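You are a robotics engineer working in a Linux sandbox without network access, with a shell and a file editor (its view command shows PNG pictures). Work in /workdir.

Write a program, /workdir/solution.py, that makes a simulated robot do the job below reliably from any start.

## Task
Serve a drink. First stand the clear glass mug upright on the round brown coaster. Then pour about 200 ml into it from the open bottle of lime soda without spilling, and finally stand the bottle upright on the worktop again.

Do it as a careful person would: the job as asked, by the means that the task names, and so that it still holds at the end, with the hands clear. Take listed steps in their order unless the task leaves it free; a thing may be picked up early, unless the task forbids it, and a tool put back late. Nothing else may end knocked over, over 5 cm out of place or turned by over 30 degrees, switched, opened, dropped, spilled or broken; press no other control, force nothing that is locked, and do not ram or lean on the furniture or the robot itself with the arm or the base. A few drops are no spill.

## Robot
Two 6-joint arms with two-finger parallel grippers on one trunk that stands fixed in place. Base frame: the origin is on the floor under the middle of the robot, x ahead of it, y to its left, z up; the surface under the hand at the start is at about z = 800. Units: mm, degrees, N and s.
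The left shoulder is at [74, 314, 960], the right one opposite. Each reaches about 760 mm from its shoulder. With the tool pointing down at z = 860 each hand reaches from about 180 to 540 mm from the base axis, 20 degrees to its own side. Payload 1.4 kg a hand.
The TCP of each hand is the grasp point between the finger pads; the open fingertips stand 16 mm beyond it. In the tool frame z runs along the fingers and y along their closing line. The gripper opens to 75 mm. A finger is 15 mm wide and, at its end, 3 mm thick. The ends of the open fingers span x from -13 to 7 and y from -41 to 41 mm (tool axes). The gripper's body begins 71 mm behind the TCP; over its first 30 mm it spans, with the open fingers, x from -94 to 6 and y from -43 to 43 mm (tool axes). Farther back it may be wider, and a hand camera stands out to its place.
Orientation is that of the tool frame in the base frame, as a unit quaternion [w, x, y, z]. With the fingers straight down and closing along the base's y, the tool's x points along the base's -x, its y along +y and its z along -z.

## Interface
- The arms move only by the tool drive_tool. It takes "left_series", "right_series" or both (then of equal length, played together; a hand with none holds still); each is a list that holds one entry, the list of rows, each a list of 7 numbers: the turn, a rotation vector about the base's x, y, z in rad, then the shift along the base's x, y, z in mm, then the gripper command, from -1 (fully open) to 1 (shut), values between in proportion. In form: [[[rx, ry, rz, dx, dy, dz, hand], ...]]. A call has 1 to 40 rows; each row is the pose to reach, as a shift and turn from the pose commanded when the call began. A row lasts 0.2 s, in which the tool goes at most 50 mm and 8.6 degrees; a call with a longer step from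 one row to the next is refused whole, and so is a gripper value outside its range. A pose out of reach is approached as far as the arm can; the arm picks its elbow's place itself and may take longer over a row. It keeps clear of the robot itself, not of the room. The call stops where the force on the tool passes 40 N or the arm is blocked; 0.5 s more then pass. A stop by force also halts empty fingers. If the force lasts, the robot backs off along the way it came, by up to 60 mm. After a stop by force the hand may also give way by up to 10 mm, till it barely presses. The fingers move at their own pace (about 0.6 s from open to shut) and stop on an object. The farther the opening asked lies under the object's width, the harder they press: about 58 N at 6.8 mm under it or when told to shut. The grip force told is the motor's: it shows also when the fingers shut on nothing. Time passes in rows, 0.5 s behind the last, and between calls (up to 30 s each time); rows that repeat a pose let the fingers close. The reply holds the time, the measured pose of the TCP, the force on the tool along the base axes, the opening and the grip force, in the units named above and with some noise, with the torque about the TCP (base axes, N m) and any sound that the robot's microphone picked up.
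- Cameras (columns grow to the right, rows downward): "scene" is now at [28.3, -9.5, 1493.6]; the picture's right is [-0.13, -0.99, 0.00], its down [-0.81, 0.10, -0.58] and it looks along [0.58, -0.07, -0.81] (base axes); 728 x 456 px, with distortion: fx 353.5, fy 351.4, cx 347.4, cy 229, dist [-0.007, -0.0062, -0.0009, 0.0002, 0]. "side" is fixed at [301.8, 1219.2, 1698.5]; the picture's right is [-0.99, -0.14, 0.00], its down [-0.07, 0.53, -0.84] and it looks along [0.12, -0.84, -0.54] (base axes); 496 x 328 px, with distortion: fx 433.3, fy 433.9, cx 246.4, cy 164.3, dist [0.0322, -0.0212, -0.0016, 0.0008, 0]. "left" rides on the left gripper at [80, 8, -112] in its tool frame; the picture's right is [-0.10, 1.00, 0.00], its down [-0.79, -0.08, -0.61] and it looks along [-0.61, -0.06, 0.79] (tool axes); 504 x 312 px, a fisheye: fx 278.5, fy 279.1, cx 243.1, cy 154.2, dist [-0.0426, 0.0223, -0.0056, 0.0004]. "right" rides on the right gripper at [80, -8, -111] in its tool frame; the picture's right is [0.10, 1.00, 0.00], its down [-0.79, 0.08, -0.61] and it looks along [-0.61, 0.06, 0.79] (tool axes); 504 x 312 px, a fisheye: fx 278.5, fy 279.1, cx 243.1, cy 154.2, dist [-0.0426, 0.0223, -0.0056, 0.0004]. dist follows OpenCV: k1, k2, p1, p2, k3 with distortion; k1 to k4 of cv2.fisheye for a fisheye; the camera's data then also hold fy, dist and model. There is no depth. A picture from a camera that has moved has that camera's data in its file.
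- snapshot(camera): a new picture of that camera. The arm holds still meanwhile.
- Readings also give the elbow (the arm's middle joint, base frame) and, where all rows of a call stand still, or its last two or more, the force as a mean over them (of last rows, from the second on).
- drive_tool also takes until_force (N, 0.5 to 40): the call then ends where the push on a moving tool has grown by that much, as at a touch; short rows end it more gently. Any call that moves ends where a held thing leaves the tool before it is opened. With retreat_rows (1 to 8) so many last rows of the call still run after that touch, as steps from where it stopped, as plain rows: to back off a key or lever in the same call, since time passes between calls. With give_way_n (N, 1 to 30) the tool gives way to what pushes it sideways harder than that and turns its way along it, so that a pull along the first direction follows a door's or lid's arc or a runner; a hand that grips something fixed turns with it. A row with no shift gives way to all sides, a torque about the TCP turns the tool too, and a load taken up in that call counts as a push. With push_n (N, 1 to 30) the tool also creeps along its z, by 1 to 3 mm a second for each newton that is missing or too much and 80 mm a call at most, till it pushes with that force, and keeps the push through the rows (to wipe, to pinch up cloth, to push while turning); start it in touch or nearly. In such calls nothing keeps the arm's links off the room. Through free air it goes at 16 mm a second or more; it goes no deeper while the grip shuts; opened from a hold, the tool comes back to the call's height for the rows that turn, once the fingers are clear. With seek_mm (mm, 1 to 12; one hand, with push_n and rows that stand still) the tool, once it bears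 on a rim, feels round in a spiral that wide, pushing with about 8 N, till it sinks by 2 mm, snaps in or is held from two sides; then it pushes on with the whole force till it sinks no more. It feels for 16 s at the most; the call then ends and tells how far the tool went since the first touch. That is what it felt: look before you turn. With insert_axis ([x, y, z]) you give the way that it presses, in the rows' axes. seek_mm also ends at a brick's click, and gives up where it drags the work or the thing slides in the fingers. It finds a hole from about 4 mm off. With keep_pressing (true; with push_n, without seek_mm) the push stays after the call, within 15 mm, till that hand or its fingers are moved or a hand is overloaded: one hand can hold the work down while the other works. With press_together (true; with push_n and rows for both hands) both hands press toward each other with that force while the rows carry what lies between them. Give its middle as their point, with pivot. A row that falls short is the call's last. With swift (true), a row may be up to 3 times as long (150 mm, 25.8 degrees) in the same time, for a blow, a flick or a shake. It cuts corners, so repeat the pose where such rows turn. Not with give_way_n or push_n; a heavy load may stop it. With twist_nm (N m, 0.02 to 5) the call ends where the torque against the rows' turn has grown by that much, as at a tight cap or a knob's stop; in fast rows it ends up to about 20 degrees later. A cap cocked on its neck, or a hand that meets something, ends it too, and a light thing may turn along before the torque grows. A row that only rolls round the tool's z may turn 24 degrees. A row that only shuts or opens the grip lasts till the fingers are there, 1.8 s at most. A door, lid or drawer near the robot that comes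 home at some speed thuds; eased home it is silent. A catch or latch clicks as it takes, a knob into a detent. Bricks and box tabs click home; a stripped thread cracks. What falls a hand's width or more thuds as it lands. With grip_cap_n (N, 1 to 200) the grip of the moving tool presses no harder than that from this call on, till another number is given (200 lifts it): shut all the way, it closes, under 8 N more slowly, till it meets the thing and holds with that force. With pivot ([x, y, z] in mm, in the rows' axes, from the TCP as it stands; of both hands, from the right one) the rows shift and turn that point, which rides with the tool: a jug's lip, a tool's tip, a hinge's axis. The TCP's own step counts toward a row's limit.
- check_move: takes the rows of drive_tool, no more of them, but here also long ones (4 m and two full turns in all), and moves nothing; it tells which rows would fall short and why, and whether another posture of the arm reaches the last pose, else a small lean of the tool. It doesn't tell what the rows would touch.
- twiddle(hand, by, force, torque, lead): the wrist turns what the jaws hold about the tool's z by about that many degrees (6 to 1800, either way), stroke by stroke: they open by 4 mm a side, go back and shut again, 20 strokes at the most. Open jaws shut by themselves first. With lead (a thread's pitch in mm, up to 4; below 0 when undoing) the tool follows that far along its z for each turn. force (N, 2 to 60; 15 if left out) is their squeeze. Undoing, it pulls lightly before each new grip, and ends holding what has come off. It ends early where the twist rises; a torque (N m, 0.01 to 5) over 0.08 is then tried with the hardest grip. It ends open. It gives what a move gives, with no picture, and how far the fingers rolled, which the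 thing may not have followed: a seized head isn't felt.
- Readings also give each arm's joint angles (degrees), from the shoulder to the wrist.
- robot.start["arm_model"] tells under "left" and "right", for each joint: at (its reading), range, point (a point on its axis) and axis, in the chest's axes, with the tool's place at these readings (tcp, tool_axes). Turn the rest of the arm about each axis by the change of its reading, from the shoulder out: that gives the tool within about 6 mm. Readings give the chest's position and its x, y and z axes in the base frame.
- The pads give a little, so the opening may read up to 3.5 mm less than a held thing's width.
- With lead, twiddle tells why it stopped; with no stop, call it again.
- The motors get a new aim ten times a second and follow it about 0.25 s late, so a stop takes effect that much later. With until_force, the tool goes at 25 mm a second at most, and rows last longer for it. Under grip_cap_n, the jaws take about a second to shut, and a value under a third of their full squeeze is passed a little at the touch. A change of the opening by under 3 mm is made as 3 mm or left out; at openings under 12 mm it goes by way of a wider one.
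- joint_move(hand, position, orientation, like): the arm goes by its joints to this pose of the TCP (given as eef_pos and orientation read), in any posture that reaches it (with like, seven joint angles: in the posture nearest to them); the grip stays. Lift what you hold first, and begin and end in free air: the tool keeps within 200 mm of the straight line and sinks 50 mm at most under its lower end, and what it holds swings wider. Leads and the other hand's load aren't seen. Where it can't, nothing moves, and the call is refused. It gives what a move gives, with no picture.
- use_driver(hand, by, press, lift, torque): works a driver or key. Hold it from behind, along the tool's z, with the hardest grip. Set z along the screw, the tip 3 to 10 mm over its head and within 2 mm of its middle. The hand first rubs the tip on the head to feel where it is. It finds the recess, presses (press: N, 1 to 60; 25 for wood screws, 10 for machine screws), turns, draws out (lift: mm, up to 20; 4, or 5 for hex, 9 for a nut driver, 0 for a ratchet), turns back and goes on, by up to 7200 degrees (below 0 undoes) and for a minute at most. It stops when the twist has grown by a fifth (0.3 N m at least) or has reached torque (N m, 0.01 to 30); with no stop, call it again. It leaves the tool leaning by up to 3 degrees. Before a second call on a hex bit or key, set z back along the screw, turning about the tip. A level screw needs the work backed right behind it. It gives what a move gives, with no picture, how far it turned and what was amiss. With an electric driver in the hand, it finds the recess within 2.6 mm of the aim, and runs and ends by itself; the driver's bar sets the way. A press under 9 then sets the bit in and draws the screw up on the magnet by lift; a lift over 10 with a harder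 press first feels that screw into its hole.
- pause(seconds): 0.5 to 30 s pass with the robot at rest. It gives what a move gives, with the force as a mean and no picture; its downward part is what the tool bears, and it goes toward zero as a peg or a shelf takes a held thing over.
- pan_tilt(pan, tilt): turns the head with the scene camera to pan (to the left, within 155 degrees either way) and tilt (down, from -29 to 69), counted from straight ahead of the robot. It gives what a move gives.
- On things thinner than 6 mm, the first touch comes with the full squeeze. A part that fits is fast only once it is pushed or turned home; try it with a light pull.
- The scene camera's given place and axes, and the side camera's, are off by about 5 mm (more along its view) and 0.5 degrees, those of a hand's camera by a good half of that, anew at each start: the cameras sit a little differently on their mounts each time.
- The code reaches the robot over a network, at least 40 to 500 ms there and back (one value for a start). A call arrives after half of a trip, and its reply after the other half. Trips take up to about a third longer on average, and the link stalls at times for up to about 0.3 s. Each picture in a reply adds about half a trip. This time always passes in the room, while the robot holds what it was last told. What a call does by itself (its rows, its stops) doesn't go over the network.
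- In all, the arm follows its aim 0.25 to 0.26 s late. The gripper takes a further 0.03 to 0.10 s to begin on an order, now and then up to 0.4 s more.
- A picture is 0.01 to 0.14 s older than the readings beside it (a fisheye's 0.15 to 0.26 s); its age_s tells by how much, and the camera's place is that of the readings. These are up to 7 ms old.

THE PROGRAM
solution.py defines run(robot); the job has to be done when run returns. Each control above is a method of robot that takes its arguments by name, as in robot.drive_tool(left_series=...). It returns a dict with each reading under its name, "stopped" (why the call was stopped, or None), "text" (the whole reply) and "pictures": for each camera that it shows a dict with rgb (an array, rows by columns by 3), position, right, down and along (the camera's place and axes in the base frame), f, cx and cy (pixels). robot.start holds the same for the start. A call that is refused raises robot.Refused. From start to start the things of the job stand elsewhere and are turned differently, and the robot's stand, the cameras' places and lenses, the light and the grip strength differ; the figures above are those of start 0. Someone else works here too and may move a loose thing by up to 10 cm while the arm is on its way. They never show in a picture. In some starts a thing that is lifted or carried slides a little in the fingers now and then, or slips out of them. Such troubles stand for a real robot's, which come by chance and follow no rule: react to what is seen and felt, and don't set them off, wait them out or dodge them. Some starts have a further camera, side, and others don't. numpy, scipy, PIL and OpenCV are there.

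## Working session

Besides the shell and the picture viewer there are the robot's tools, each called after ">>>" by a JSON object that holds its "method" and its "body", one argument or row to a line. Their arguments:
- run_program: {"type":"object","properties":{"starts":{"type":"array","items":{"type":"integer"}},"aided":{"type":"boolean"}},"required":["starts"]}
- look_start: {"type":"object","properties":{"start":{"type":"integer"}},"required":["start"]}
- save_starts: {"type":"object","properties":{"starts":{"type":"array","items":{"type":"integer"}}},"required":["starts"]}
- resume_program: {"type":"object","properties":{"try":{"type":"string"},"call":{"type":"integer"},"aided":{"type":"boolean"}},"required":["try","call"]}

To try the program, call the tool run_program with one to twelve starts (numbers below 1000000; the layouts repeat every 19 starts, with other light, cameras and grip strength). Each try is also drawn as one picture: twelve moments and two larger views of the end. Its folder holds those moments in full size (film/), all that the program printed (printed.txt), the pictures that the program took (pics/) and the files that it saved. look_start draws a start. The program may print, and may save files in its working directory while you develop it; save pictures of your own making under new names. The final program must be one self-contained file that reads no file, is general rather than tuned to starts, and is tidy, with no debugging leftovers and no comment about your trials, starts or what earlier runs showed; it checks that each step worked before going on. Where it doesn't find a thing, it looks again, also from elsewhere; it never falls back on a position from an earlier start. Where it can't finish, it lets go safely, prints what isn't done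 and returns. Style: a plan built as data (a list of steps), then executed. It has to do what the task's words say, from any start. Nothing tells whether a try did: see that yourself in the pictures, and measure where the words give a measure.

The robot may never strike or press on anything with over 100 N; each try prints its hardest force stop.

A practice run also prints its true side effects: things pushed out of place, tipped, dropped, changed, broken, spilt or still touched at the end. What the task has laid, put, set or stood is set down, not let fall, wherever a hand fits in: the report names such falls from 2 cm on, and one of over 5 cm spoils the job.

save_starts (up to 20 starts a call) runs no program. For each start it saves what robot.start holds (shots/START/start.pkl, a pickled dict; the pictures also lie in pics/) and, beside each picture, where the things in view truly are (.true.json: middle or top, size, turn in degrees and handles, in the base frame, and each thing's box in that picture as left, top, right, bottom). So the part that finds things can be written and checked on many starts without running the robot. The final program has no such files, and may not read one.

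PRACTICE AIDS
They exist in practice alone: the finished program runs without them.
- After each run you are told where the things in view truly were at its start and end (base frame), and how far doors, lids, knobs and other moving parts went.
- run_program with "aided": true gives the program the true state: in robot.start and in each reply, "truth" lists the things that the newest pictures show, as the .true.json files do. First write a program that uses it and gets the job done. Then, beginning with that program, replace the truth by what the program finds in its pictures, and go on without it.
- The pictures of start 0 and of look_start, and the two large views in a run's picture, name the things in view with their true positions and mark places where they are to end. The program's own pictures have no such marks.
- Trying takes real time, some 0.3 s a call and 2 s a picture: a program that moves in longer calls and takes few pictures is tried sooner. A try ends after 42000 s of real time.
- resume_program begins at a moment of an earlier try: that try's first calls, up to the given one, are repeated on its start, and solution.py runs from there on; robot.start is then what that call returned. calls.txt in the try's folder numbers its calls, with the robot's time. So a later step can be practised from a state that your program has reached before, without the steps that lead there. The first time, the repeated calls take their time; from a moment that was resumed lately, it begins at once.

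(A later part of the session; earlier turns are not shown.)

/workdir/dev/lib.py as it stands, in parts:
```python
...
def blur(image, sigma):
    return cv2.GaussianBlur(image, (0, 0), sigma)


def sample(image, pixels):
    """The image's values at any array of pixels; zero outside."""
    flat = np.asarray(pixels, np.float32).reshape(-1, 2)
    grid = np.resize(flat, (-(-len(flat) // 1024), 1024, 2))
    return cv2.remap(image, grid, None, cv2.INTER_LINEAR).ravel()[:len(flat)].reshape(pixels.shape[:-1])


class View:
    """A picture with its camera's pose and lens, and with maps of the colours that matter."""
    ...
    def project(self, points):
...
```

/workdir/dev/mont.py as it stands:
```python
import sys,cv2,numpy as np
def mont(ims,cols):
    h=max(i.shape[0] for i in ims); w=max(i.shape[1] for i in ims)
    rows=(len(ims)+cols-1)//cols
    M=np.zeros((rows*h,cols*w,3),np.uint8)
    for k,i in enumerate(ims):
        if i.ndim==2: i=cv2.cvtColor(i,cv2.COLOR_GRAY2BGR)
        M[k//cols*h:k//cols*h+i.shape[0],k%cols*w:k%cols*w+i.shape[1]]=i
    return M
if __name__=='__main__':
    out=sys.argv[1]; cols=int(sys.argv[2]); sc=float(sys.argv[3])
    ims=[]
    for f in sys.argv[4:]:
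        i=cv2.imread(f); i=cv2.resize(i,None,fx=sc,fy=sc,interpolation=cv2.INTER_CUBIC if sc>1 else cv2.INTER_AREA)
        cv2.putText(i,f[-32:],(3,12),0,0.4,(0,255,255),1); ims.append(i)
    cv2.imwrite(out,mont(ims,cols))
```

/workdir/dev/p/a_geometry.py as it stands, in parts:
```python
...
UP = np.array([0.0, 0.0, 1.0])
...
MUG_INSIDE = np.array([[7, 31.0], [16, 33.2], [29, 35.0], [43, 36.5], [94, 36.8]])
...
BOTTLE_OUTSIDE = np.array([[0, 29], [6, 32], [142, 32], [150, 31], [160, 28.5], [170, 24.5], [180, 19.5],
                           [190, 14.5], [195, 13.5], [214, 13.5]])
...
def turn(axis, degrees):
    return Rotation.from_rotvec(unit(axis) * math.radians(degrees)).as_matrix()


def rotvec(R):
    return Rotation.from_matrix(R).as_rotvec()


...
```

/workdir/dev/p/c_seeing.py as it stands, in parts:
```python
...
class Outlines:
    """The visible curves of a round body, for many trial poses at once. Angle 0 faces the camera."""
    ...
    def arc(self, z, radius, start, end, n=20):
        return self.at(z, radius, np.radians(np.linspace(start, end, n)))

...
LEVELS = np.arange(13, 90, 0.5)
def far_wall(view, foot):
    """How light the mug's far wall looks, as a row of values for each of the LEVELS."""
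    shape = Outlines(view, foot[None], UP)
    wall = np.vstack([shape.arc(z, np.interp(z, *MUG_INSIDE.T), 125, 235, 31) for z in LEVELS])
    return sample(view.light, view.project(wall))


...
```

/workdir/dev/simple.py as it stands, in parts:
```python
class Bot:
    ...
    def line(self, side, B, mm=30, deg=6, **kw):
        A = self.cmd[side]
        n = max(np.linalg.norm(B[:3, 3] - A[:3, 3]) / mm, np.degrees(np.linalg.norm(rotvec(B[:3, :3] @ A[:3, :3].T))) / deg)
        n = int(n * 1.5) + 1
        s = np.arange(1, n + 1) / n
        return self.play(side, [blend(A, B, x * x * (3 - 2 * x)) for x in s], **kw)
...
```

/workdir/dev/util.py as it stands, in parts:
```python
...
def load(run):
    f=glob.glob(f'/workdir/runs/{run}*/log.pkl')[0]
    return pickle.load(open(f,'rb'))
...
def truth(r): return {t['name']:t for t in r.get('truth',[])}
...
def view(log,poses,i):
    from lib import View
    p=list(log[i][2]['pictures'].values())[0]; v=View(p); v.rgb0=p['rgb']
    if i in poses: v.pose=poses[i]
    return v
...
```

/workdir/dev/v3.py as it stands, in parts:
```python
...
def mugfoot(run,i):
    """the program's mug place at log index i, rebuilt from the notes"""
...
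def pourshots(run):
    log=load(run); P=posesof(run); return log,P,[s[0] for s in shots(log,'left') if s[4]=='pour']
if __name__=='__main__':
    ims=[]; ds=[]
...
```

View /workdir/dev/m1.png

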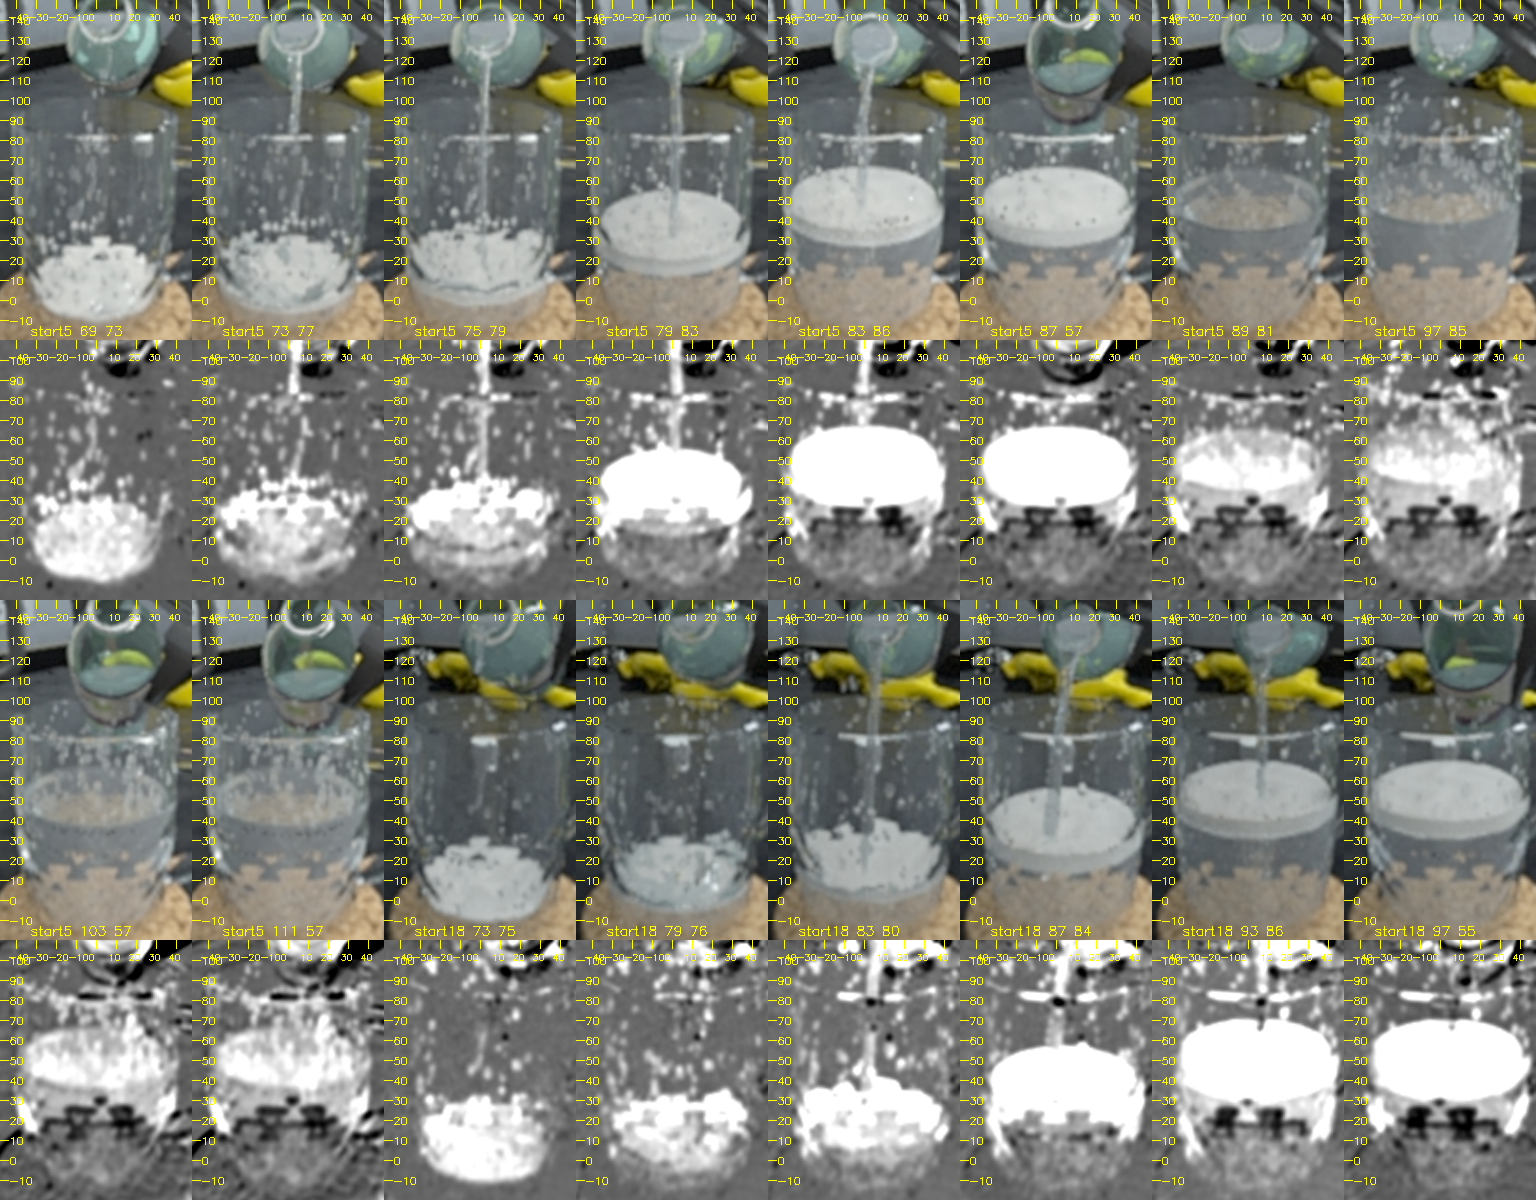

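```bash
cd /workdir/runs; for r in 007_start0 008_start1; do echo "=== $r"; grep -E "level|tilt|TROUBLE" $r/notes.txt | awk '{printf "%s | ", $0} END {print ""}' | cut -c1-3500; done; cd ../dev; cat > w1.py <<'E'
from v3 import *
for run in ['007_start0','008_start1','011_start11','011_start12','011_start13','011_start9','011_start5','011_start18']:
    log,P,S=pourshots(run)
    print(run,[(i,round(truth(log[i][2]).get('bottle of lime soda',{}).get('tilt',0) or 0)) for i in S])
log=load('011_start5'); print(truth(log[83][2]))
E
python w1.py
```

```text
=== 007_start0

=== 008_start1
 64   104 L1 tilt 67.00 served 0.00 [0.6] |  66   107 L1 tilt 70.00 served 0.00 [0.6] |  68   109 L1 tilt 73.00 served 0.00 [0.6] |  70   111 L1 tilt 76.00 served 0.00 [0.6] |  72   113 L1 level 15.50 full 0.20 |  72   113 L1 tilt 79.00 served 20.95 [0.7] |  74   115 L1 level 24.50 full 0.24 |  74   115 L1 tilt 81.00 served 53.14 [0.7] |  76   117 L1 level 31.50 full 0.69 |  76   117 L1 tilt 83.00 served 79.83 [0.7] |  78   119 L1 level 42.00 full 0.68 |  78   119 L1 tilt 85.00 served 122.14 [0.7] |  80   121 L1 level 50.50 full 0.69 |  80   121 L1 tilt 86.64 served 157.65 [0.7] |  82   122 L1 level 56.00 full 0.68 |  82   122 L1 tilt 87.30 served 180.68 [0.5] |  84   124 L1 level 57.00 full 0.68 |  84   124 L1 tilt 60.00 served 184.88 [0.3] | 
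007_start0 [(59, 63), (62, 69), (64, 71), (66, 73), (68, 75), (70, 77), (72, 79), (74, 81), (76, 83), (78, 85), (80, 87), (82, 89), (84, 91), (85, 91), (86, 91), (88, 91), (90, 62), (92, 62), (95, 62)]
008_start1 [(61, 64), (63, 68), (65, 71), (67, 74), (69, 77), (71, 80), (73, 82), (75, 84), (77, 86), (79, 87), (81, 88), (83, 61)]
011_start11 [(71, 65), (73, 68), (75, 71), (77, 73), (79, 74), (81, 77), (83, 78), (85, 81), (87, 82), (89, 84), (91, 85), (93, 58), (95, 58), (97, 58), (99, 58), (101, 81), (103, 81), (105, 82), (107, 83), (109, 84), (111, 58), (113, 58), (115, 58), (117, 83), (119, 58), (121, 58), (123, 58), (125, 58), (185, 67), (187, 67), (189, 68), (191, 69), (193, 69), (195, 70), (197, 71), (199, 71), (201, 72), (203, 72), (205, 73), (207, 74), (209, 74), (211, 75), (213, 76), (215, 76), (217, 77), (219, 78), (221, 78), (223, 79), (225, 79), (227, 80), (229, 81), (231, 81), (233, 82), (235, 83), (237, 63), (239, 63), (241, 83), (243, 83), (245, 62), (247, 62), (249, 82), (251, 83), (253, 62), (255, 62)]
011_start12 [(150, 64), (152, 67), (154, 70), (156, 73), (158, 76), (160, 79), (162, 81), (164, 84), (166, 85), (168, 87), (170, 88), (172, 61), (174, 61), (176, 88), (178, 88), (180, 89), (182, 60), (184, 60)]
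011_start13 [(73, 65), (75, 68), (77, 70), (79, 74), (81, 76), (83, 80), (85, 83), (87, 85), (89, 87), (91, 89), (93, 90), (95, 91), (97, 91), (99, 61), (101, 61)]
011_start9 [(64, 65), (66, 67), (68, 71), (70, 73), (72, 75), (74, 77), (76, 79), (78, 81), (80, 83), (82, 85), (84, 86), (86, 86), (88, 60), (90, 60), (92, 60), (94, 60), (96, 85), (98, 86), (100, 60), (102, 60), (104, 60)]
011_start5 [(63, 64), (65, 67), (67, 70), (69, 73), (71, 75), (73, 77), (75, 79), (77, 81), (79, 83), (81, 85), (83, 86), (85, 57), (87, 57), (89, 81), (91, 82), (93, 83), (95, 84), (97, 85), (99, 57), (101, 57), (103, 57), (105, 84), (107, 57), (109, 57), (111, 57)]
011_start18 [(65, 63), (67, 66), (69, 69), (71, 72), (73, 75), (75, 76), (77, 76), (79, 76), (81, 78), (83, 80), (85, 82), (87, 84), (89, 86), (91, 86), (93, 86), (95, 55), (97, 55)]
{'glass mug': {'name': 'glass mug', 'centre': [544.0, 68.0, 853.0], 'size': [119.0, 80.0, 94.0], 'yaw': -172.0, 'tilt': 0, 'foot_top_z': [806.0, 900.0]}, 'coaster': {'name': 'coaster', 'centre': [561.0, 75.0, 803.0], 'size': [100.0, 100.0, 6.0], 'yaw': 157.0, 'tilt': 0, 'foot_top_z': [800.0, 806.0]}, 'bottle of lime soda': {'name': 'bottle of lime soda', 'centre': [612.0, -32.0, 929.0], 'size': [64.0, 64.0, 214.0], 'yaw': 163.0, 'tilt': 86, 'foot_top_z': [886.0, 972.0]}, 'main worktop': {'name': 'main worktop', 'top': [675.0, 0.0, 800.0], 'size': [740.0, 1240.0], 'yaw': 0.0}, 'bottle cap': {'name': 'bottle cap', 'centre': [650.0, -170.0, 808.0], 'size': [31.0, 31.0, 16.0], 'yaw': 0.0, 'tilt': 0, 'foot_top_z': [800.0, 816.0]}, 'kettle switch': {'name': 'kettle switch', 'centre': [798.0, -64.0, 838.0], 'handles': [[793.0, -64.0, 842.0]], 'moves': 'turns', 'axis': [0.0, -1.0, 0.0], 'pivot': [837.0, -64.0, 838.0], 'now': 0.0, 'shut_open': [0.0, 14.0]},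 'kettle': {'name': 'kettle', 'centre': [893.0, -92.0, 914.0], 'size': [219.0, 156.0, 196.0], 'yaw': -120.0, 'tilt': 0, 'foot_top_z': [816.0, 1012.0], 'handles': [[846.0, -173.0, 929.0]]}, 'electric kettle lid': {'name': 'electric kettle lid', 'centre': [908.0, -68.0, 1015.0], 'handles': [[915.0, -53.0, 1038.0]], 'moves': 'turns', 'axis': [0.87, -0.5, 0.0], 'pivot': [878.0, -118.0, 1015.0], 'now': -0.0, 'shut_open': [0.0, 82.0]}, 'kettle base': {'name': 'kettle base', 'centre': [909.0, -64.0, 811.0], 'size': [179.0, 179.0, 23.0], 'yaw': -120.0, 'tilt': 0, 'foot_top_z': [800.0, 823.0]}, 'top drawer': {'name': 'top drawer', 'centre': [495.0, -280.0, 636.0], 'handles': [[288.0, -280.0, 699.0]], 'moves': 'slides', 'axis': [-1.0, 0.0, 0.0], 'now': 0.0, 'shut_open': [0.0, 360.0]}, 'grey and yellow cloth': {'name': 'grey and yellow cloth', 'centre': [757.0, -417.0, 825.0], 'corners': [[667.0, -358.0, 805.0], [594.0, -424.0, 806.0], [827.0, -529.0, 805.0], [882.0, -412.0, 835.0]], 'top_z': 862.0, 'own_corners': [[746.0, -466.0, 804.0], [872.0, -407.0, 805.0], [827.0, -529.0, 805.0], [594.0, -424.0, 806.0]], 'lies_open': 0.34}, 'teaspoon': {'name': 'teaspoon', 'centre': [850.0, 280.0, 807.0], 'size': [140.0, 29.0, 14.0], 'yaw': 84.0, 'tilt': 0, 'foot_top_z': [800.0, 814.0], 'handles': [[848.0, 261.0, 807.0]]}, 'dial': {'name': 'dial', 'centre': [1000.0, 100.0, 848.0], 'moves': 'turns', 'axis': [0.0, 0.0, -1.0], 'pivot': [1000.0, 100.0, 839.0], 'now': 0.0, 'shut_open': [0.0, 355.0]}, 'kitchen timer': {'name': 'kitchen timer', 'centre': [1000.0, 100.0, 817.0], 'size': [62.0, 62.0, 34.0], 'yaw': -90.0, 'tilt': 0, 'foot_top_z': [800.0, 834.0]}, 'kitchen scale': {'name': 'kitchen scale', 'centre': [730.0, 490.0, 809.0], 'size': [170.0, 220.0, 18.0], 'yaw': -90.0, 'tilt': 0, 'foot_top_z':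 [800.0, 818.0]}, 'kettle base cord': {'name': 'kettle base cord', 'centre': [1010.0, -207.0, 825.0], 'corners': [[941.0, -150.0, 808.0], [941.0, -150.0, 808.0], [1050.0, -226.0, 832.0], [1051.0, -226.0, 846.0]], 'top_z': 903.0}}
```

```bash
cd /workdir/dev; grep -v L2 ../runs/007_start0/notes.txt | tail -40 | cut -c1-150; python v3.py "[('007_start0',[72,74,76,78,80,82,84,90])]" 8
```

```text
 11    20 L1 align 0.64 20279 True
 11    20 L1 left twist [-0.5 2.3 -3.5] shift [5.1 19.8 0.3]
 11    20 L1 mug [606.5 350.8 800.0] 0.73
 13    24 L1 align 0.58 9505 True
 13    24 L1 left twist [-0.4 2.9 -3.4] shift [6.2 20.1 -3.7]
 13    24 L1 mug [605.8 349.8 800.0] 0.62
 13    24 L1 handle 84.00 (np.float64(84.0), np.float32(0.9217819)) (np.float64(84.0), np.float32(0.8906833))
 15    27 L1 last look [-3.8 0.8 1.5] 0.43
 15    27 L1 == pick up the mug
 18    35 L1 gap 6.60
 19    38 L1 == stand the mug on the coaster
 21    44 L1 align 0.48 7870 True
 21    44 L1 left twist [-0.8 2.6 -2.7] shift [7.7 22.0 -6.1]
 22    44 L1 coaster [463.0 75.8 800.0] 0.58
 29    60 L1 == look at the mug on the coaster
 31    63 L1 align 0.56 10295 True
 31    63 L1 left twist [0.5 2.2 -3.6] shift [2.7 19.2 -2.3]
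 31    63 L1 coaster [466.2 75.6 800.0] 0.49
 31    63 L1 mug [349.2 19.2 800.0] 0.42 [459.4 71.6 806.0] 0.61
 31    63 L1 == reach for the bottle
 34    70 L1 align 0.67 11650 True
 34    70 L1 right twist [0.2 -2.6 -2.5] shift [3.7 8.8 7.5]
 34    70 L1 bottle [462.1 -162.6 800.0] 0.83
 36    75 L1 bottle seen off [-4.2 -2.1 0.9] [-0.6 -0.6] 0.84
 38    77 L1 bottle seen off [-0.5 1.8 0.8] [-1.6 -0.6] 0.79
 40    79 L1 bottle seen off [-0.6 -0.2 -0.6] [-1.1 -0.2] 0.77
 40    79 L1 == pick up the bottle
 45    90 L1 gap 59.70
 48    93 L1 == bring the bottle to the mug
 48    93 L1 pour plan 55 [142.0 139.1 128.7 112.1 84.2 61.2 50.6 43.0 37.4 30.7 24.2 20.7 18.1]
 52   106 L1 == aim the bottle
 54   106 L1 mug off [-1.0 -0.6 0.0] 0.58
 54   106 L1 bottle off [-8.7 10.4 -2.1] [-11.7 0.0 6.1] [0.9 -6.2 0.0] 0.48
 54   106 L1 pour plan 55 [142.0 139.9 129.1 111.7 85.6 61.2 50.6 45.4 42.6 39.4 36.0 32.9 29.9]
 57   110 L1 mug off [0.8 -0.1 0.0] 0.59
 57   110 L1 bottle off [0.4 -0.4 0.0] [0.3 0.3 -0.9] [-0.3 0.5 0.0] 0.50
 57   110 L1 pour plan 55 [142.0 139.8 129.1 111.7 85.5 61.2 50.6 44.5 41.7 38.4 35.1 32.1 29.1]
 57   110 L1 == pour
 96   162 L1 == stand the bottle on the worktop
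104   186 L1 == draw the hands clear
```

View /workdir/dev/m1.png

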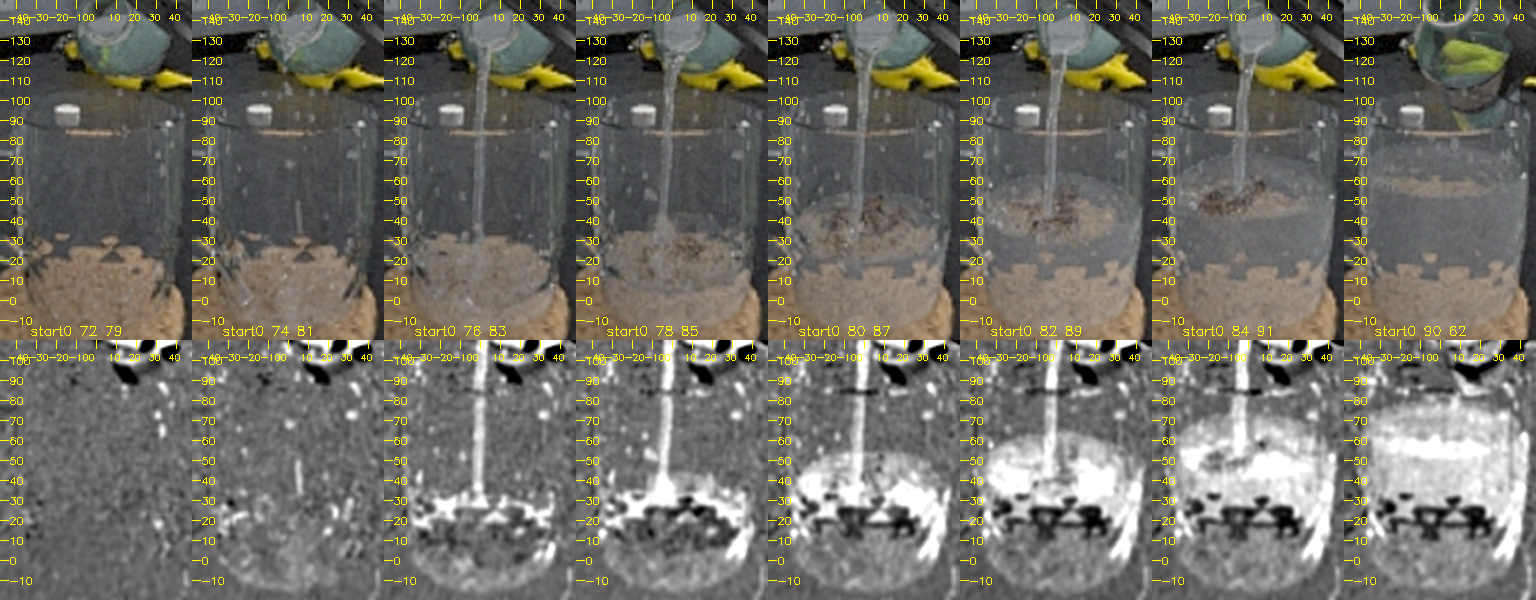

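```bash
cd /workdir/dev; cat > w2.py <<'E'
from v3 import *
RUNS=['007_start0','008_start1','011_start11','011_start12','011_start13','011_start9','011_start5','011_start18']
data={}
for run in RUNS:
    log,P,S=pourshots(run)
    if run=='011_start11': S=S[:28]+S[28::4]
    data[run]=[(i,view(log,P,i),mugfoot(run,i)) for i in S]
pickle.dump({r:[(i,log_[i][2]['pictures']['left'],v.pose,f) for i,v,f in d] for r,d in data.items() for log_ in [load(r)]},open('pours.pkl','wb'))
E
python w2.py; cat > w3.py <<'E'
from util import *; from lib import *
D=pickle.load(open('pours.pkl','rb'))
def V(p,T):
    v=View(p); v.pose=T; v.rgb0=p['rgb']; return v
def wall(view,foot,image,a0,a1,dr=0):
    shape = Outlines(view, foot[None], UP)
    w = np.vstack([shape.arc(z, np.interp(z, *MUG_INSIDE.T)+dr, a0, a1, 31) for z in LEVELS])
    return sample(image, view.project(w))
if __name__=='__main__':
  rows=[[],[],[],[]]
  for run,d in D.items():
    ref=V(d[0][1],d[0][2])
    for i,p,T,f in d[1:]:
        v=V(p,T)
        far=wall(v,f,v.light-ref.light,125,235); near=wall(v,f,v.light-ref.light,-50,50,2); nt=wall(v,f,v.tan-ref.tan,-50,50,2)
        for r,a in zip(rows,(np.median(far,1)*400+40,np.percentile(far,25,1)*400+40,np.median(near,1)*300+40,np.median(nt,1)*1500+100)): r.append(a[::-1])
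    for r in rows: r.append(np.full(len(LEVELS),255))
  im=np.vstack([cv2.resize(np.clip(np.array(r).T,0,255).astype(np.uint8),None,fx=10,fy=2,interpolation=cv2.INTER_NEAREST) for r in rows])
  im=im[...,None].repeat(3,2)
  for k in range(4):
    for z in (20,40,60,80): y=int(k*308+(89.5-z)*4); cv2.line(im,(0,y),(10,y),(0,255,255)); cv2.putText(im,str(z),(10,y+4),0,0.4,(0,255,255))
  cv2.imwrite('m1.png',im); print(im.shape)
E
python w3.py
```

```text
(1232, 1640, 3)
```

View /workdir/dev/m1.png

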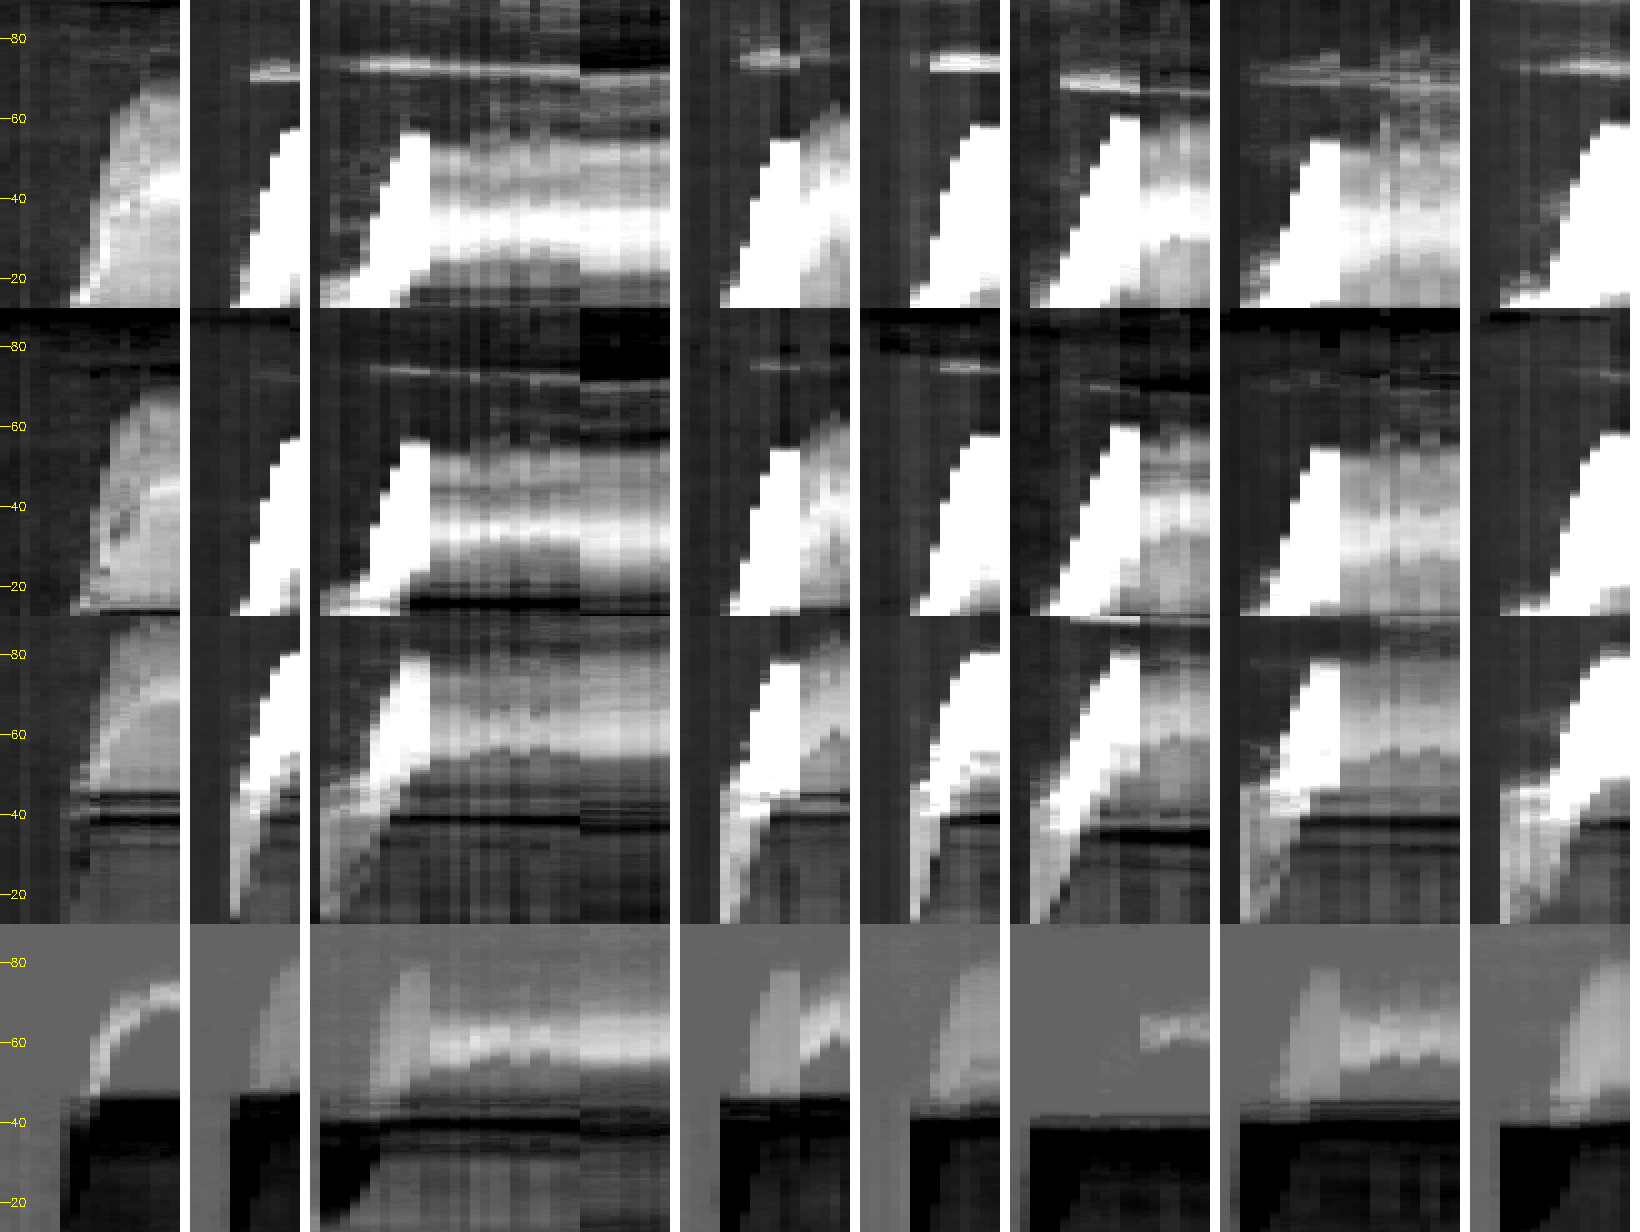

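```bash
cd /workdir/dev; cat > w4.py <<'E'
from w3 import *
for run,d in D.items():
    print(run)
    ref=V(d[0][1],d[0][2]); T0=View(d[0][1]).pose
    for i,p,T,f in d[1::max(1,len(d)//5)]+d[-1:]:
        v=V(p,T); G=View(p).pose
        # picture shift of the background, left and right of the mug
        c=v.project(f+0*UP); 
        out=[]
        for x0,x1 in ((10,130),(370,490)):
            a,b=[np.float32(im.grey[10:110,x0:x1]) for im in (ref,v)]
            (dx,dy),r=cv2.phaseCorrelate(a,b,cv2.createHanningWindow((x1-x0,100),cv2.CV_32F)); out+= [dx,dy]
        print('  ',i,G[:3,3]-T0[:3,3],np.degrees(rotvec(G[:3,:3]@T0[:3,:3].T)),np.array(out))
E
python w4.py
```

```text
007_start0
   62 [ 0.   0.  -0.1] [-0.   -0.01 -0.  ] [ 0.06  0.01 -1.88  1.04]
   68 [0.  0.1 0. ] [-0.01 -0.02 -0.  ] [ 0.05 -0.12 -1.61 -0.61]
   74 [0.  0.1 0. ] [-0.02 -0.04 -0.  ] [-0.25 -0.26 11.68 -8.3 ]
   80 [0.  0.2 0. ] [-0.03 -0.06 -0.01] [ -0.27  -0.16 -18.25  -3.76]
   85 [0.  0.2 0. ] [-0.03 -0.07 -0.01] [ -0.05  -0.24 -12.52  -1.97]
   90 [0.  0.2 0. ] [-0.04 -0.08 -0.02] [35.5  13.18 -3.61 16.67]
   95 [-0.1  0.2  0.1] [-0.04 -0.12 -0.01] [17.39 26.35 23.72 31.4 ]
008_start1
   63 [0. 0. 0.] [-0. -0.  0.] [-0.06  0.02  0.05 -0.27]
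   67 [0.  0.  0.1] [-0.01 -0.01 -0.  ] [-0.04 -0.19 -0.03 -0.35]
   71 [-0.1  0.1  0.1] [-0.01 -0.02 -0.  ] [-0.18 -0.07 -0.42 -0.05]
   75 [-0.1  0.1  0.2] [-0.01 -0.02 -0.  ] [-0.23 -0.2  -0.32 -0.63]
   79 [-0.1  0.1  0.3] [-0.01 -0.03 -0.  ] [-0.27 -0.05 -0.42 -0.36]
   83 [-0.1  0.1  0.3] [-0.01 -0.03 -0.  ] [-0.25 -0.15 -0.24 -0.69]
   83 [-0.1  0.1  0.3] [-0.01 -0.03 -0.  ] [-0.24 -0.11 -0.22 -0.66]
011_start11
   73 [0. 0. 0.] [-0.   -0.01 -0.  ] [ 0.05  0.    0.04 -0.03]
   87 [-0.1  0.1  0.3] [-0.02 -0.03 -0.01] [ 0.12 -0.24 -0.61 -0.4 ]
   101 [-0.1  0.1  0.7] [-0.04 -0.06 -0.01] [ 0.18 -0.64 -0.78 -0.78]
   115 [-0.1  0.1  0.9] [-0.06 -0.09 -0.03] [ 0.25 -0.63 -1.23 -1.28]
   193 [16.4 -4.5  6.4] [ 2.09 -0.41 -1.37] [-7.63  5.64 -3.06 -7.44]
   249 [16.6 -4.7  5.8] [ 2.11 -0.34 -1.44] [-7.53  5.64  3.26 -7.58]
   249 [16.6 -4.7  5.8] [ 2.11 -0.34 -1.44] [-7.52  5.6   3.37 -7.55]
011_start12
   152 [ 0.  -0.1  0. ] [-0. -0. -0.] [-0.04 -0.01  0.21  0.13]
   158 [ 0.  -0.1  0. ] [ 0.    0.   -0.02] [-0.02  0.04 -0.6   0.14]
   164 [ 0.  -0.1  0. ] [ 0.    0.   -0.03] [-0.01  0.05 -0.59  0.14]
   170 [ 0.  -0.1  0. ] [ 0.01  0.   -0.04] [-0.04  0.18 -0.34 -0.01]
   176 [ 0.  -0.2 -0.1] [ 0.    0.   -0.05] [ 0.01  0.11  1.57 -0.61]
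   182 [ 0.  -0.2 -0.1] [ 0.01  0.   -0.06] [ 0.16  0.16 -0.25 -0.33]
   184 [ 0.  -0.2 -0.1] [ 0.01  0.   -0.07] [ 0.24  0.21 15.66 -3.28]
011_start13
   75 [0.  0.1 0. ] [-0. -0.  0.] [ 0.03 -0.02  0.07 -0.04]
   81 [0.  0.1 0. ] [-0.01 -0.01 -0.01] [-0.11  0.07 -0.06 -0.03]
   87 [-0.1  0.2  0.1] [-0.02 -0.02 -0.01] [-0.04 -0.27  0.05 -0.3 ]
   93 [-0.1  0.2  0.1] [-0.03 -0.03 -0.01] [-0.1  -0.21 -0.62 -0.08]
   99 [-0.1  0.2  0.2] [-0.04 -0.04 -0.02] [-0.06 -0.47 -0.08 -0.24]
   101 [-0.1  0.3  0.2] [-0.05 -0.04 -0.02] [-0.06 -0.47 -0.82 -0.48]
011_start9
   66 [0. 0. 0.] [-0.   -0.01  0.  ] [-0.04 -0.04  0.09 -0.13]
   74 [0.  0.  0.4] [-0.01 -0.04  0.01] [ 0.03 -0.4  -0.71 -0.86]
   82 [0.  0.1 0.6] [-0.02 -0.07  0.  ] [ -0.54  -0.41 -22.97   9.5 ]
   90 [0.1 0.2 1. ] [-0.05 -0.09 -0.01] [-0.24 -0.5  -6.29 -6.32]
   98 [0.1 0.2 1.3] [-0.07 -0.13 -0.02] [  0.01  -0.83 -21.31  -3.84]
   104 [0.3 0.4 1.4] [-0.09 -0.16 -0.02] [-0.31 -1.14 -0.69 14.12]
011_start5
   65 [0. 0. 0.] [ 0.   -0.01 -0.  ] [ 0.04 -0.01 -0.06  0.06]
   75 [0.  0.  0.2] [-0.   -0.03 -0.01] [ 0.04 -0.19 -0.72  0.33]
   85 [0.  0.  0.4] [-0.01 -0.06 -0.01] [ 0.04 -0.39  0.01 -0.44]
   95 [0.1 0.2 0.7] [-0.03 -0.1  -0.04] [-0.05 -0.39 -0.84 -0.73]
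   105 [0.1 0.2 0.9] [-0.04 -0.14 -0.05] [-0.29 -0.77 -1.24 -0.86]
   111 [0.1 0.2 1. ] [-0.04 -0.16 -0.06] [ 0.06 -1.67 -0.41 -1.75]
011_start18
   67 [0. 0. 0.] [-0.01 -0.   -0.  ] [ 0.02  0.01 -0.42 -0.07]
   73 [0.  0.1 0. ] [-0.01 -0.01 -0.  ] [ 0.02 -0.04  0.68 -0.35]
   79 [-0.1  0.2  0.1] [-0.02 -0.02  0.  ] [-0.01 -0.14 -0.13 -0.35]
   85 [-0.1  0.1  0.2] [-0.02 -0.02 -0.  ] [ 0.03 -0.09  0.62 -0.12]
   91 [-0.2  0.2  0.2] [-0.03 -0.03 -0.01] [ 0.02 -0.07 -0.25 -0.39]
   97 [-0.2  0.2  0.3] [-0.04 -0.04 -0.01] [ 0.11 -0.34  1.92 -0.57]
   97 [-0.2  0.2  0.3] [-0.04 -0.04 -0.01] [ 0.12 -0.37  1.81 -0.64]
```

```bash
cd /workdir/dev; cat > w5.py <<'E'
from w3 import *
# fill against onset tilt
g=np.mgrid[-32:32:1.,-32:32:1.,2:214:1.].reshape(3,-1).T+.5
r=np.interp(g[:,2],*BOTTLE_OUTSIDE.T)-0.8; r=np.where(g[:,2]>192,11,r); g=g[np.hypot(g[:,0],g[:,1])<r]
print('cap',len(g)/1000)
print([(t,round(((g-[11,0,214])@turn([0,1,0],t).T)[:,2].__lt__(2).sum()/1000)) for t in (50,55,60,64,66,70,74,78,81,84,87,90,93,96)])
def level(wall,empty,pc,floor):
    lighter=np.percentile(wall-empty,pc,axis=1)
    full=max(0.7*np.percentile(lighter,90),floor)
    ev=np.cumsum(np.clip(lighter,0,full)-full/2)
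    return (LEVELS[np.argmax(ev)] if ev.max()>0 else 0),full
for run,d in D.items():
    print(run)
    def corrected(k,k0):
        v=V(d[k][1],d[k][2]); v.pose=d[k0][2]@np.linalg.inv(View(d[k0][1]).pose)@View(d[k][1]).pose; return v
    ref=far_wall(corrected(0,0),d[0][3]); out={50:[],30:[],20:[],'f':[],'t':[]}
    for k in range(1,len(d)):
        k0=next(j for j in range(len(d)) if np.allclose(d[j][2],d[k][2]))
        v=corrected(k,k0); w=far_wall(v,d[k][3])
        for pc in (50,30,20): out[pc].append(level(w,ref,pc,0.2 if pc==50 else 0.16)[0])
        out['f'].append(100*level(w,ref,30,0.16)[1])
        nt=np.median(wall(v,d[k][3],blur(v.tan,1),-40,40,2),1); e=np.gradient(nt); e[LEVELS<47]=0; out['t'].append(LEVELS[np.argmax(e)])
    for k,o in out.items(): print('  ',str(k).ljust(2),' '.join('%4.1f'%x for x in o))
E
python w5.py
```

```text
cap 531.008
[(50, 527), (55, 525), (60, 520), (64, 512), (66, 507), (70, 491), (74, 467), (78, 425), (81, 371), (84, 304), (87, 233), (90, 163), (93, 99), (96, 47)]
007_start0
   50  0.0  0.0  0.0  0.0  0.0  0.0  0.0 18.0 28.0 40.0 49.0 60.5 62.5 65.0 68.0 67.0 66.5 66.5
   30  0.0  0.0  0.0  0.0  0.0  0.0  0.0 17.0 26.5 40.0 49.5 60.5 62.5 65.0 67.0 67.0 67.0 66.5
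   20  0.0  0.0  0.0  0.0  0.0  0.0  0.0 17.0 24.5 40.0 49.5 60.5 62.5 64.5 67.0 67.0 67.0 66.5
   f  16.0 16.0 16.0 16.0 16.0 16.0 16.0 16.0 16.0 18.9 26.9 25.4 26.9 26.6 27.6 27.9 28.1 28.6
   t  89.5 89.0 87.0 89.5 85.0 89.5 87.5 89.5 89.5 58.0 51.0 61.0 63.5 64.5 69.0 69.0 70.0 69.5
008_start1
   50  0.0  0.0  0.0  0.0 15.5 24.5 31.5 42.0 51.0 56.5 57.5
   30  0.0  0.0  0.0  0.0 15.0 19.0 31.0 41.5 50.5 56.0 57.0
   20  0.0  0.0  0.0  0.0 14.5 17.5 31.0 41.5 50.0 56.0 57.0
   f  16.0 16.0 16.0 16.0 16.0 16.0 65.0 65.6 67.0 65.6 66.1
   t  69.5 89.5 89.0 76.5 67.5 58.0 55.0 80.5 52.0 55.0 51.5
011_start11
   50  0.0 21.0 22.0 22.0 22.5 29.0 36.0 44.0 50.5 57.0 57.0 57.0 54.0 53.5 54.0 53.5 57.0 56.5 57.0 57.5 55.5 56.0 58.0 58.0 56.5 56.5 56.5 54.0 54.5 54.0 54.5 54.0 53.5 53.5 54.0 54.0
   30  0.0 19.5 21.0 21.5 21.5 24.0 35.5 44.0 50.0 56.5 57.0 57.0 54.0 54.0 54.0 54.0 54.0 53.0 54.5 55.5 55.5 55.5 56.0 56.0 56.5 56.0 56.5 53.5 53.5 53.5 54.0 53.5 53.5 53.5 53.5 54.0
   20  0.0 18.5 20.5 20.0 21.5 24.0 35.5 43.5 50.0 56.5 56.5 56.5 54.0 53.5 54.0 54.0 53.5 53.5 54.0 55.5 55.0 55.5 55.0 54.5 56.0 56.0 56.0 53.5 53.5 53.0 53.5 52.5 52.5 53.0 53.0 53.5
   f  16.0 16.0 16.0 16.0 23.1 33.0 49.7 48.8 52.8 50.6 53.3 52.1 26.8 24.8 29.4 25.0 27.0 24.3 26.1 25.2 26.6 28.7 25.5 25.9 27.4 26.7 27.7 28.6 29.5 29.6 30.9 27.6 27.5 28.2 27.1 29.1
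   t  55.5 59.5 78.5 77.5 78.5 79.0 77.5 85.0 47.5 48.0 52.0 52.0 55.5 56.0 55.0 55.0 57.0 57.0 58.5 59.0 56.0 56.5 58.0 59.0 57.5 57.0 57.5 54.5 54.0 54.5 54.5 54.0 54.0 55.0 55.0 55.0
011_start12
   50  0.0  0.0  0.0  0.0 17.5 22.0 27.5 39.5 47.5 54.0 54.0 54.0 54.0 55.5 57.0 59.0 59.5
   30  0.0  0.0  0.0  0.0 16.0 19.5 26.5 39.0 47.5 54.0 54.0 53.5 53.5 55.0 57.5 59.0 59.5
   20  0.0  0.0  0.0  0.0  0.0 19.0 26.0 39.0 47.5 54.0 53.5 53.5 54.0 54.5 57.0 59.5 59.5
   f  16.0 16.0 16.0 16.0 16.0 16.0 52.8 69.0 71.2 71.4 69.4 73.7 34.4 35.1 34.9 31.6 33.2
   t  89.0 89.0 89.5 86.0 83.5 82.0 56.0 79.5 81.0 84.5 86.0 88.0 55.0 57.0 60.0 61.5 60.0
011_start13
   50  0.0  0.0  0.0  0.0  0.0 19.5 19.5 30.0 41.5 49.5 55.0 58.5 58.0 58.0
   30  0.0  0.0  0.0  0.0  0.0 19.0 19.0 30.0 41.0 49.5 54.5 58.0 58.0 58.0
   20  0.0  0.0  0.0  0.0  0.0 17.5 18.5 29.0 41.0 49.0 54.5 58.0 57.5 57.5
   f  16.0 16.0 16.0 16.0 16.0 16.0 16.0 66.0 68.3 66.7 67.0 64.0 65.1 64.5
   t  84.0 88.5 83.0 88.5 79.5 84.5 89.5 83.0 73.5 66.5 53.5 48.0 49.5 88.0
011_start9
   50  0.0  0.0 19.5 21.5 22.5 26.0 32.5 41.0 48.5 54.5 61.0 61.0 61.0 57.0 57.5 58.0 59.0 60.5 60.0 59.5
   30  0.0  0.0 16.5 19.5 21.0 25.5 32.5 41.0 48.0 54.0 61.0 61.0 61.0 57.0 57.5 58.0 60.5 61.0 60.0 60.0
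   20  0.0  0.0 15.0 17.0 20.5 25.0 32.0 40.5 47.5 54.0 61.0 60.5 60.5 45.5 57.0 57.5 60.0 60.5 60.5 60.0
   f  16.0 16.0 16.0 16.0 16.0 56.7 73.9 69.6 66.9 63.1 62.5 58.6 58.9 31.7 34.1 28.7 27.2 32.2 29.2 28.5
   t  86.5 85.5 85.0 86.5 84.5 87.0 85.0 85.0 85.5 85.0 84.5 84.5 84.0 59.5 61.0 88.5 88.5 63.5 88.0 88.5
011_start5
   50  0.0  0.0 22.0 26.0 27.0 25.5 32.5 41.5 49.0 55.0 55.0 55.0 53.5 53.5 53.0 53.5 61.0 59.0 56.0 56.0 69.0 61.0 57.0 58.0
   30  0.0  0.0 15.0 20.0 25.0 24.5 32.5 41.5 49.0 55.0 54.5 55.0 53.0 53.0 53.0 53.5 58.5 54.0 55.5 55.5 59.0 59.0 56.5 56.5
   20  0.0  0.0 14.5 15.5 23.5 24.0 32.0 41.5 49.0 55.0 54.5 54.5 53.0 53.0 53.0 53.0 58.0 54.0 55.0 55.0 54.5 59.0 55.5 55.5
   f  16.0 16.0 16.0 16.0 16.0 39.2 54.0 58.8 57.8 57.1 55.8 56.8 34.1 33.4 31.8 32.0 32.4 25.9 31.3 30.4 28.0 27.4 29.5 31.0
   t  89.0 89.5 89.5 83.5 55.5 89.5 83.5 88.5 89.0 48.0 47.0 47.0 54.0 55.5 55.0 57.0 57.5 58.0 57.0 56.0 58.0 59.0 57.5 56.5
011_start18
   50  0.0  0.0  0.0 18.0 20.0 22.0 21.0 20.5 25.0 35.0 44.0 51.5 55.0 58.5 58.5 58.5
   30  0.0  0.0  0.0 17.5 18.0 19.0 19.0 19.0 24.0 34.0 43.0 51.0 54.5 58.5 58.5 58.0
   20  0.0  0.0  0.0 16.0 16.0 18.5 18.5 18.5 23.5 34.0 42.5 50.5 54.0 58.0 58.0 58.0
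   f  16.0 16.0 16.0 16.0 16.0 16.0 16.0 16.0 58.3 69.1 69.3 70.6 69.6 71.8 70.2 66.5
   t  88.5 81.5 84.0 88.5 85.0 85.0 89.5 76.5 60.5 89.5 89.5 89.5 89.5 48.5 48.0 47.5
```

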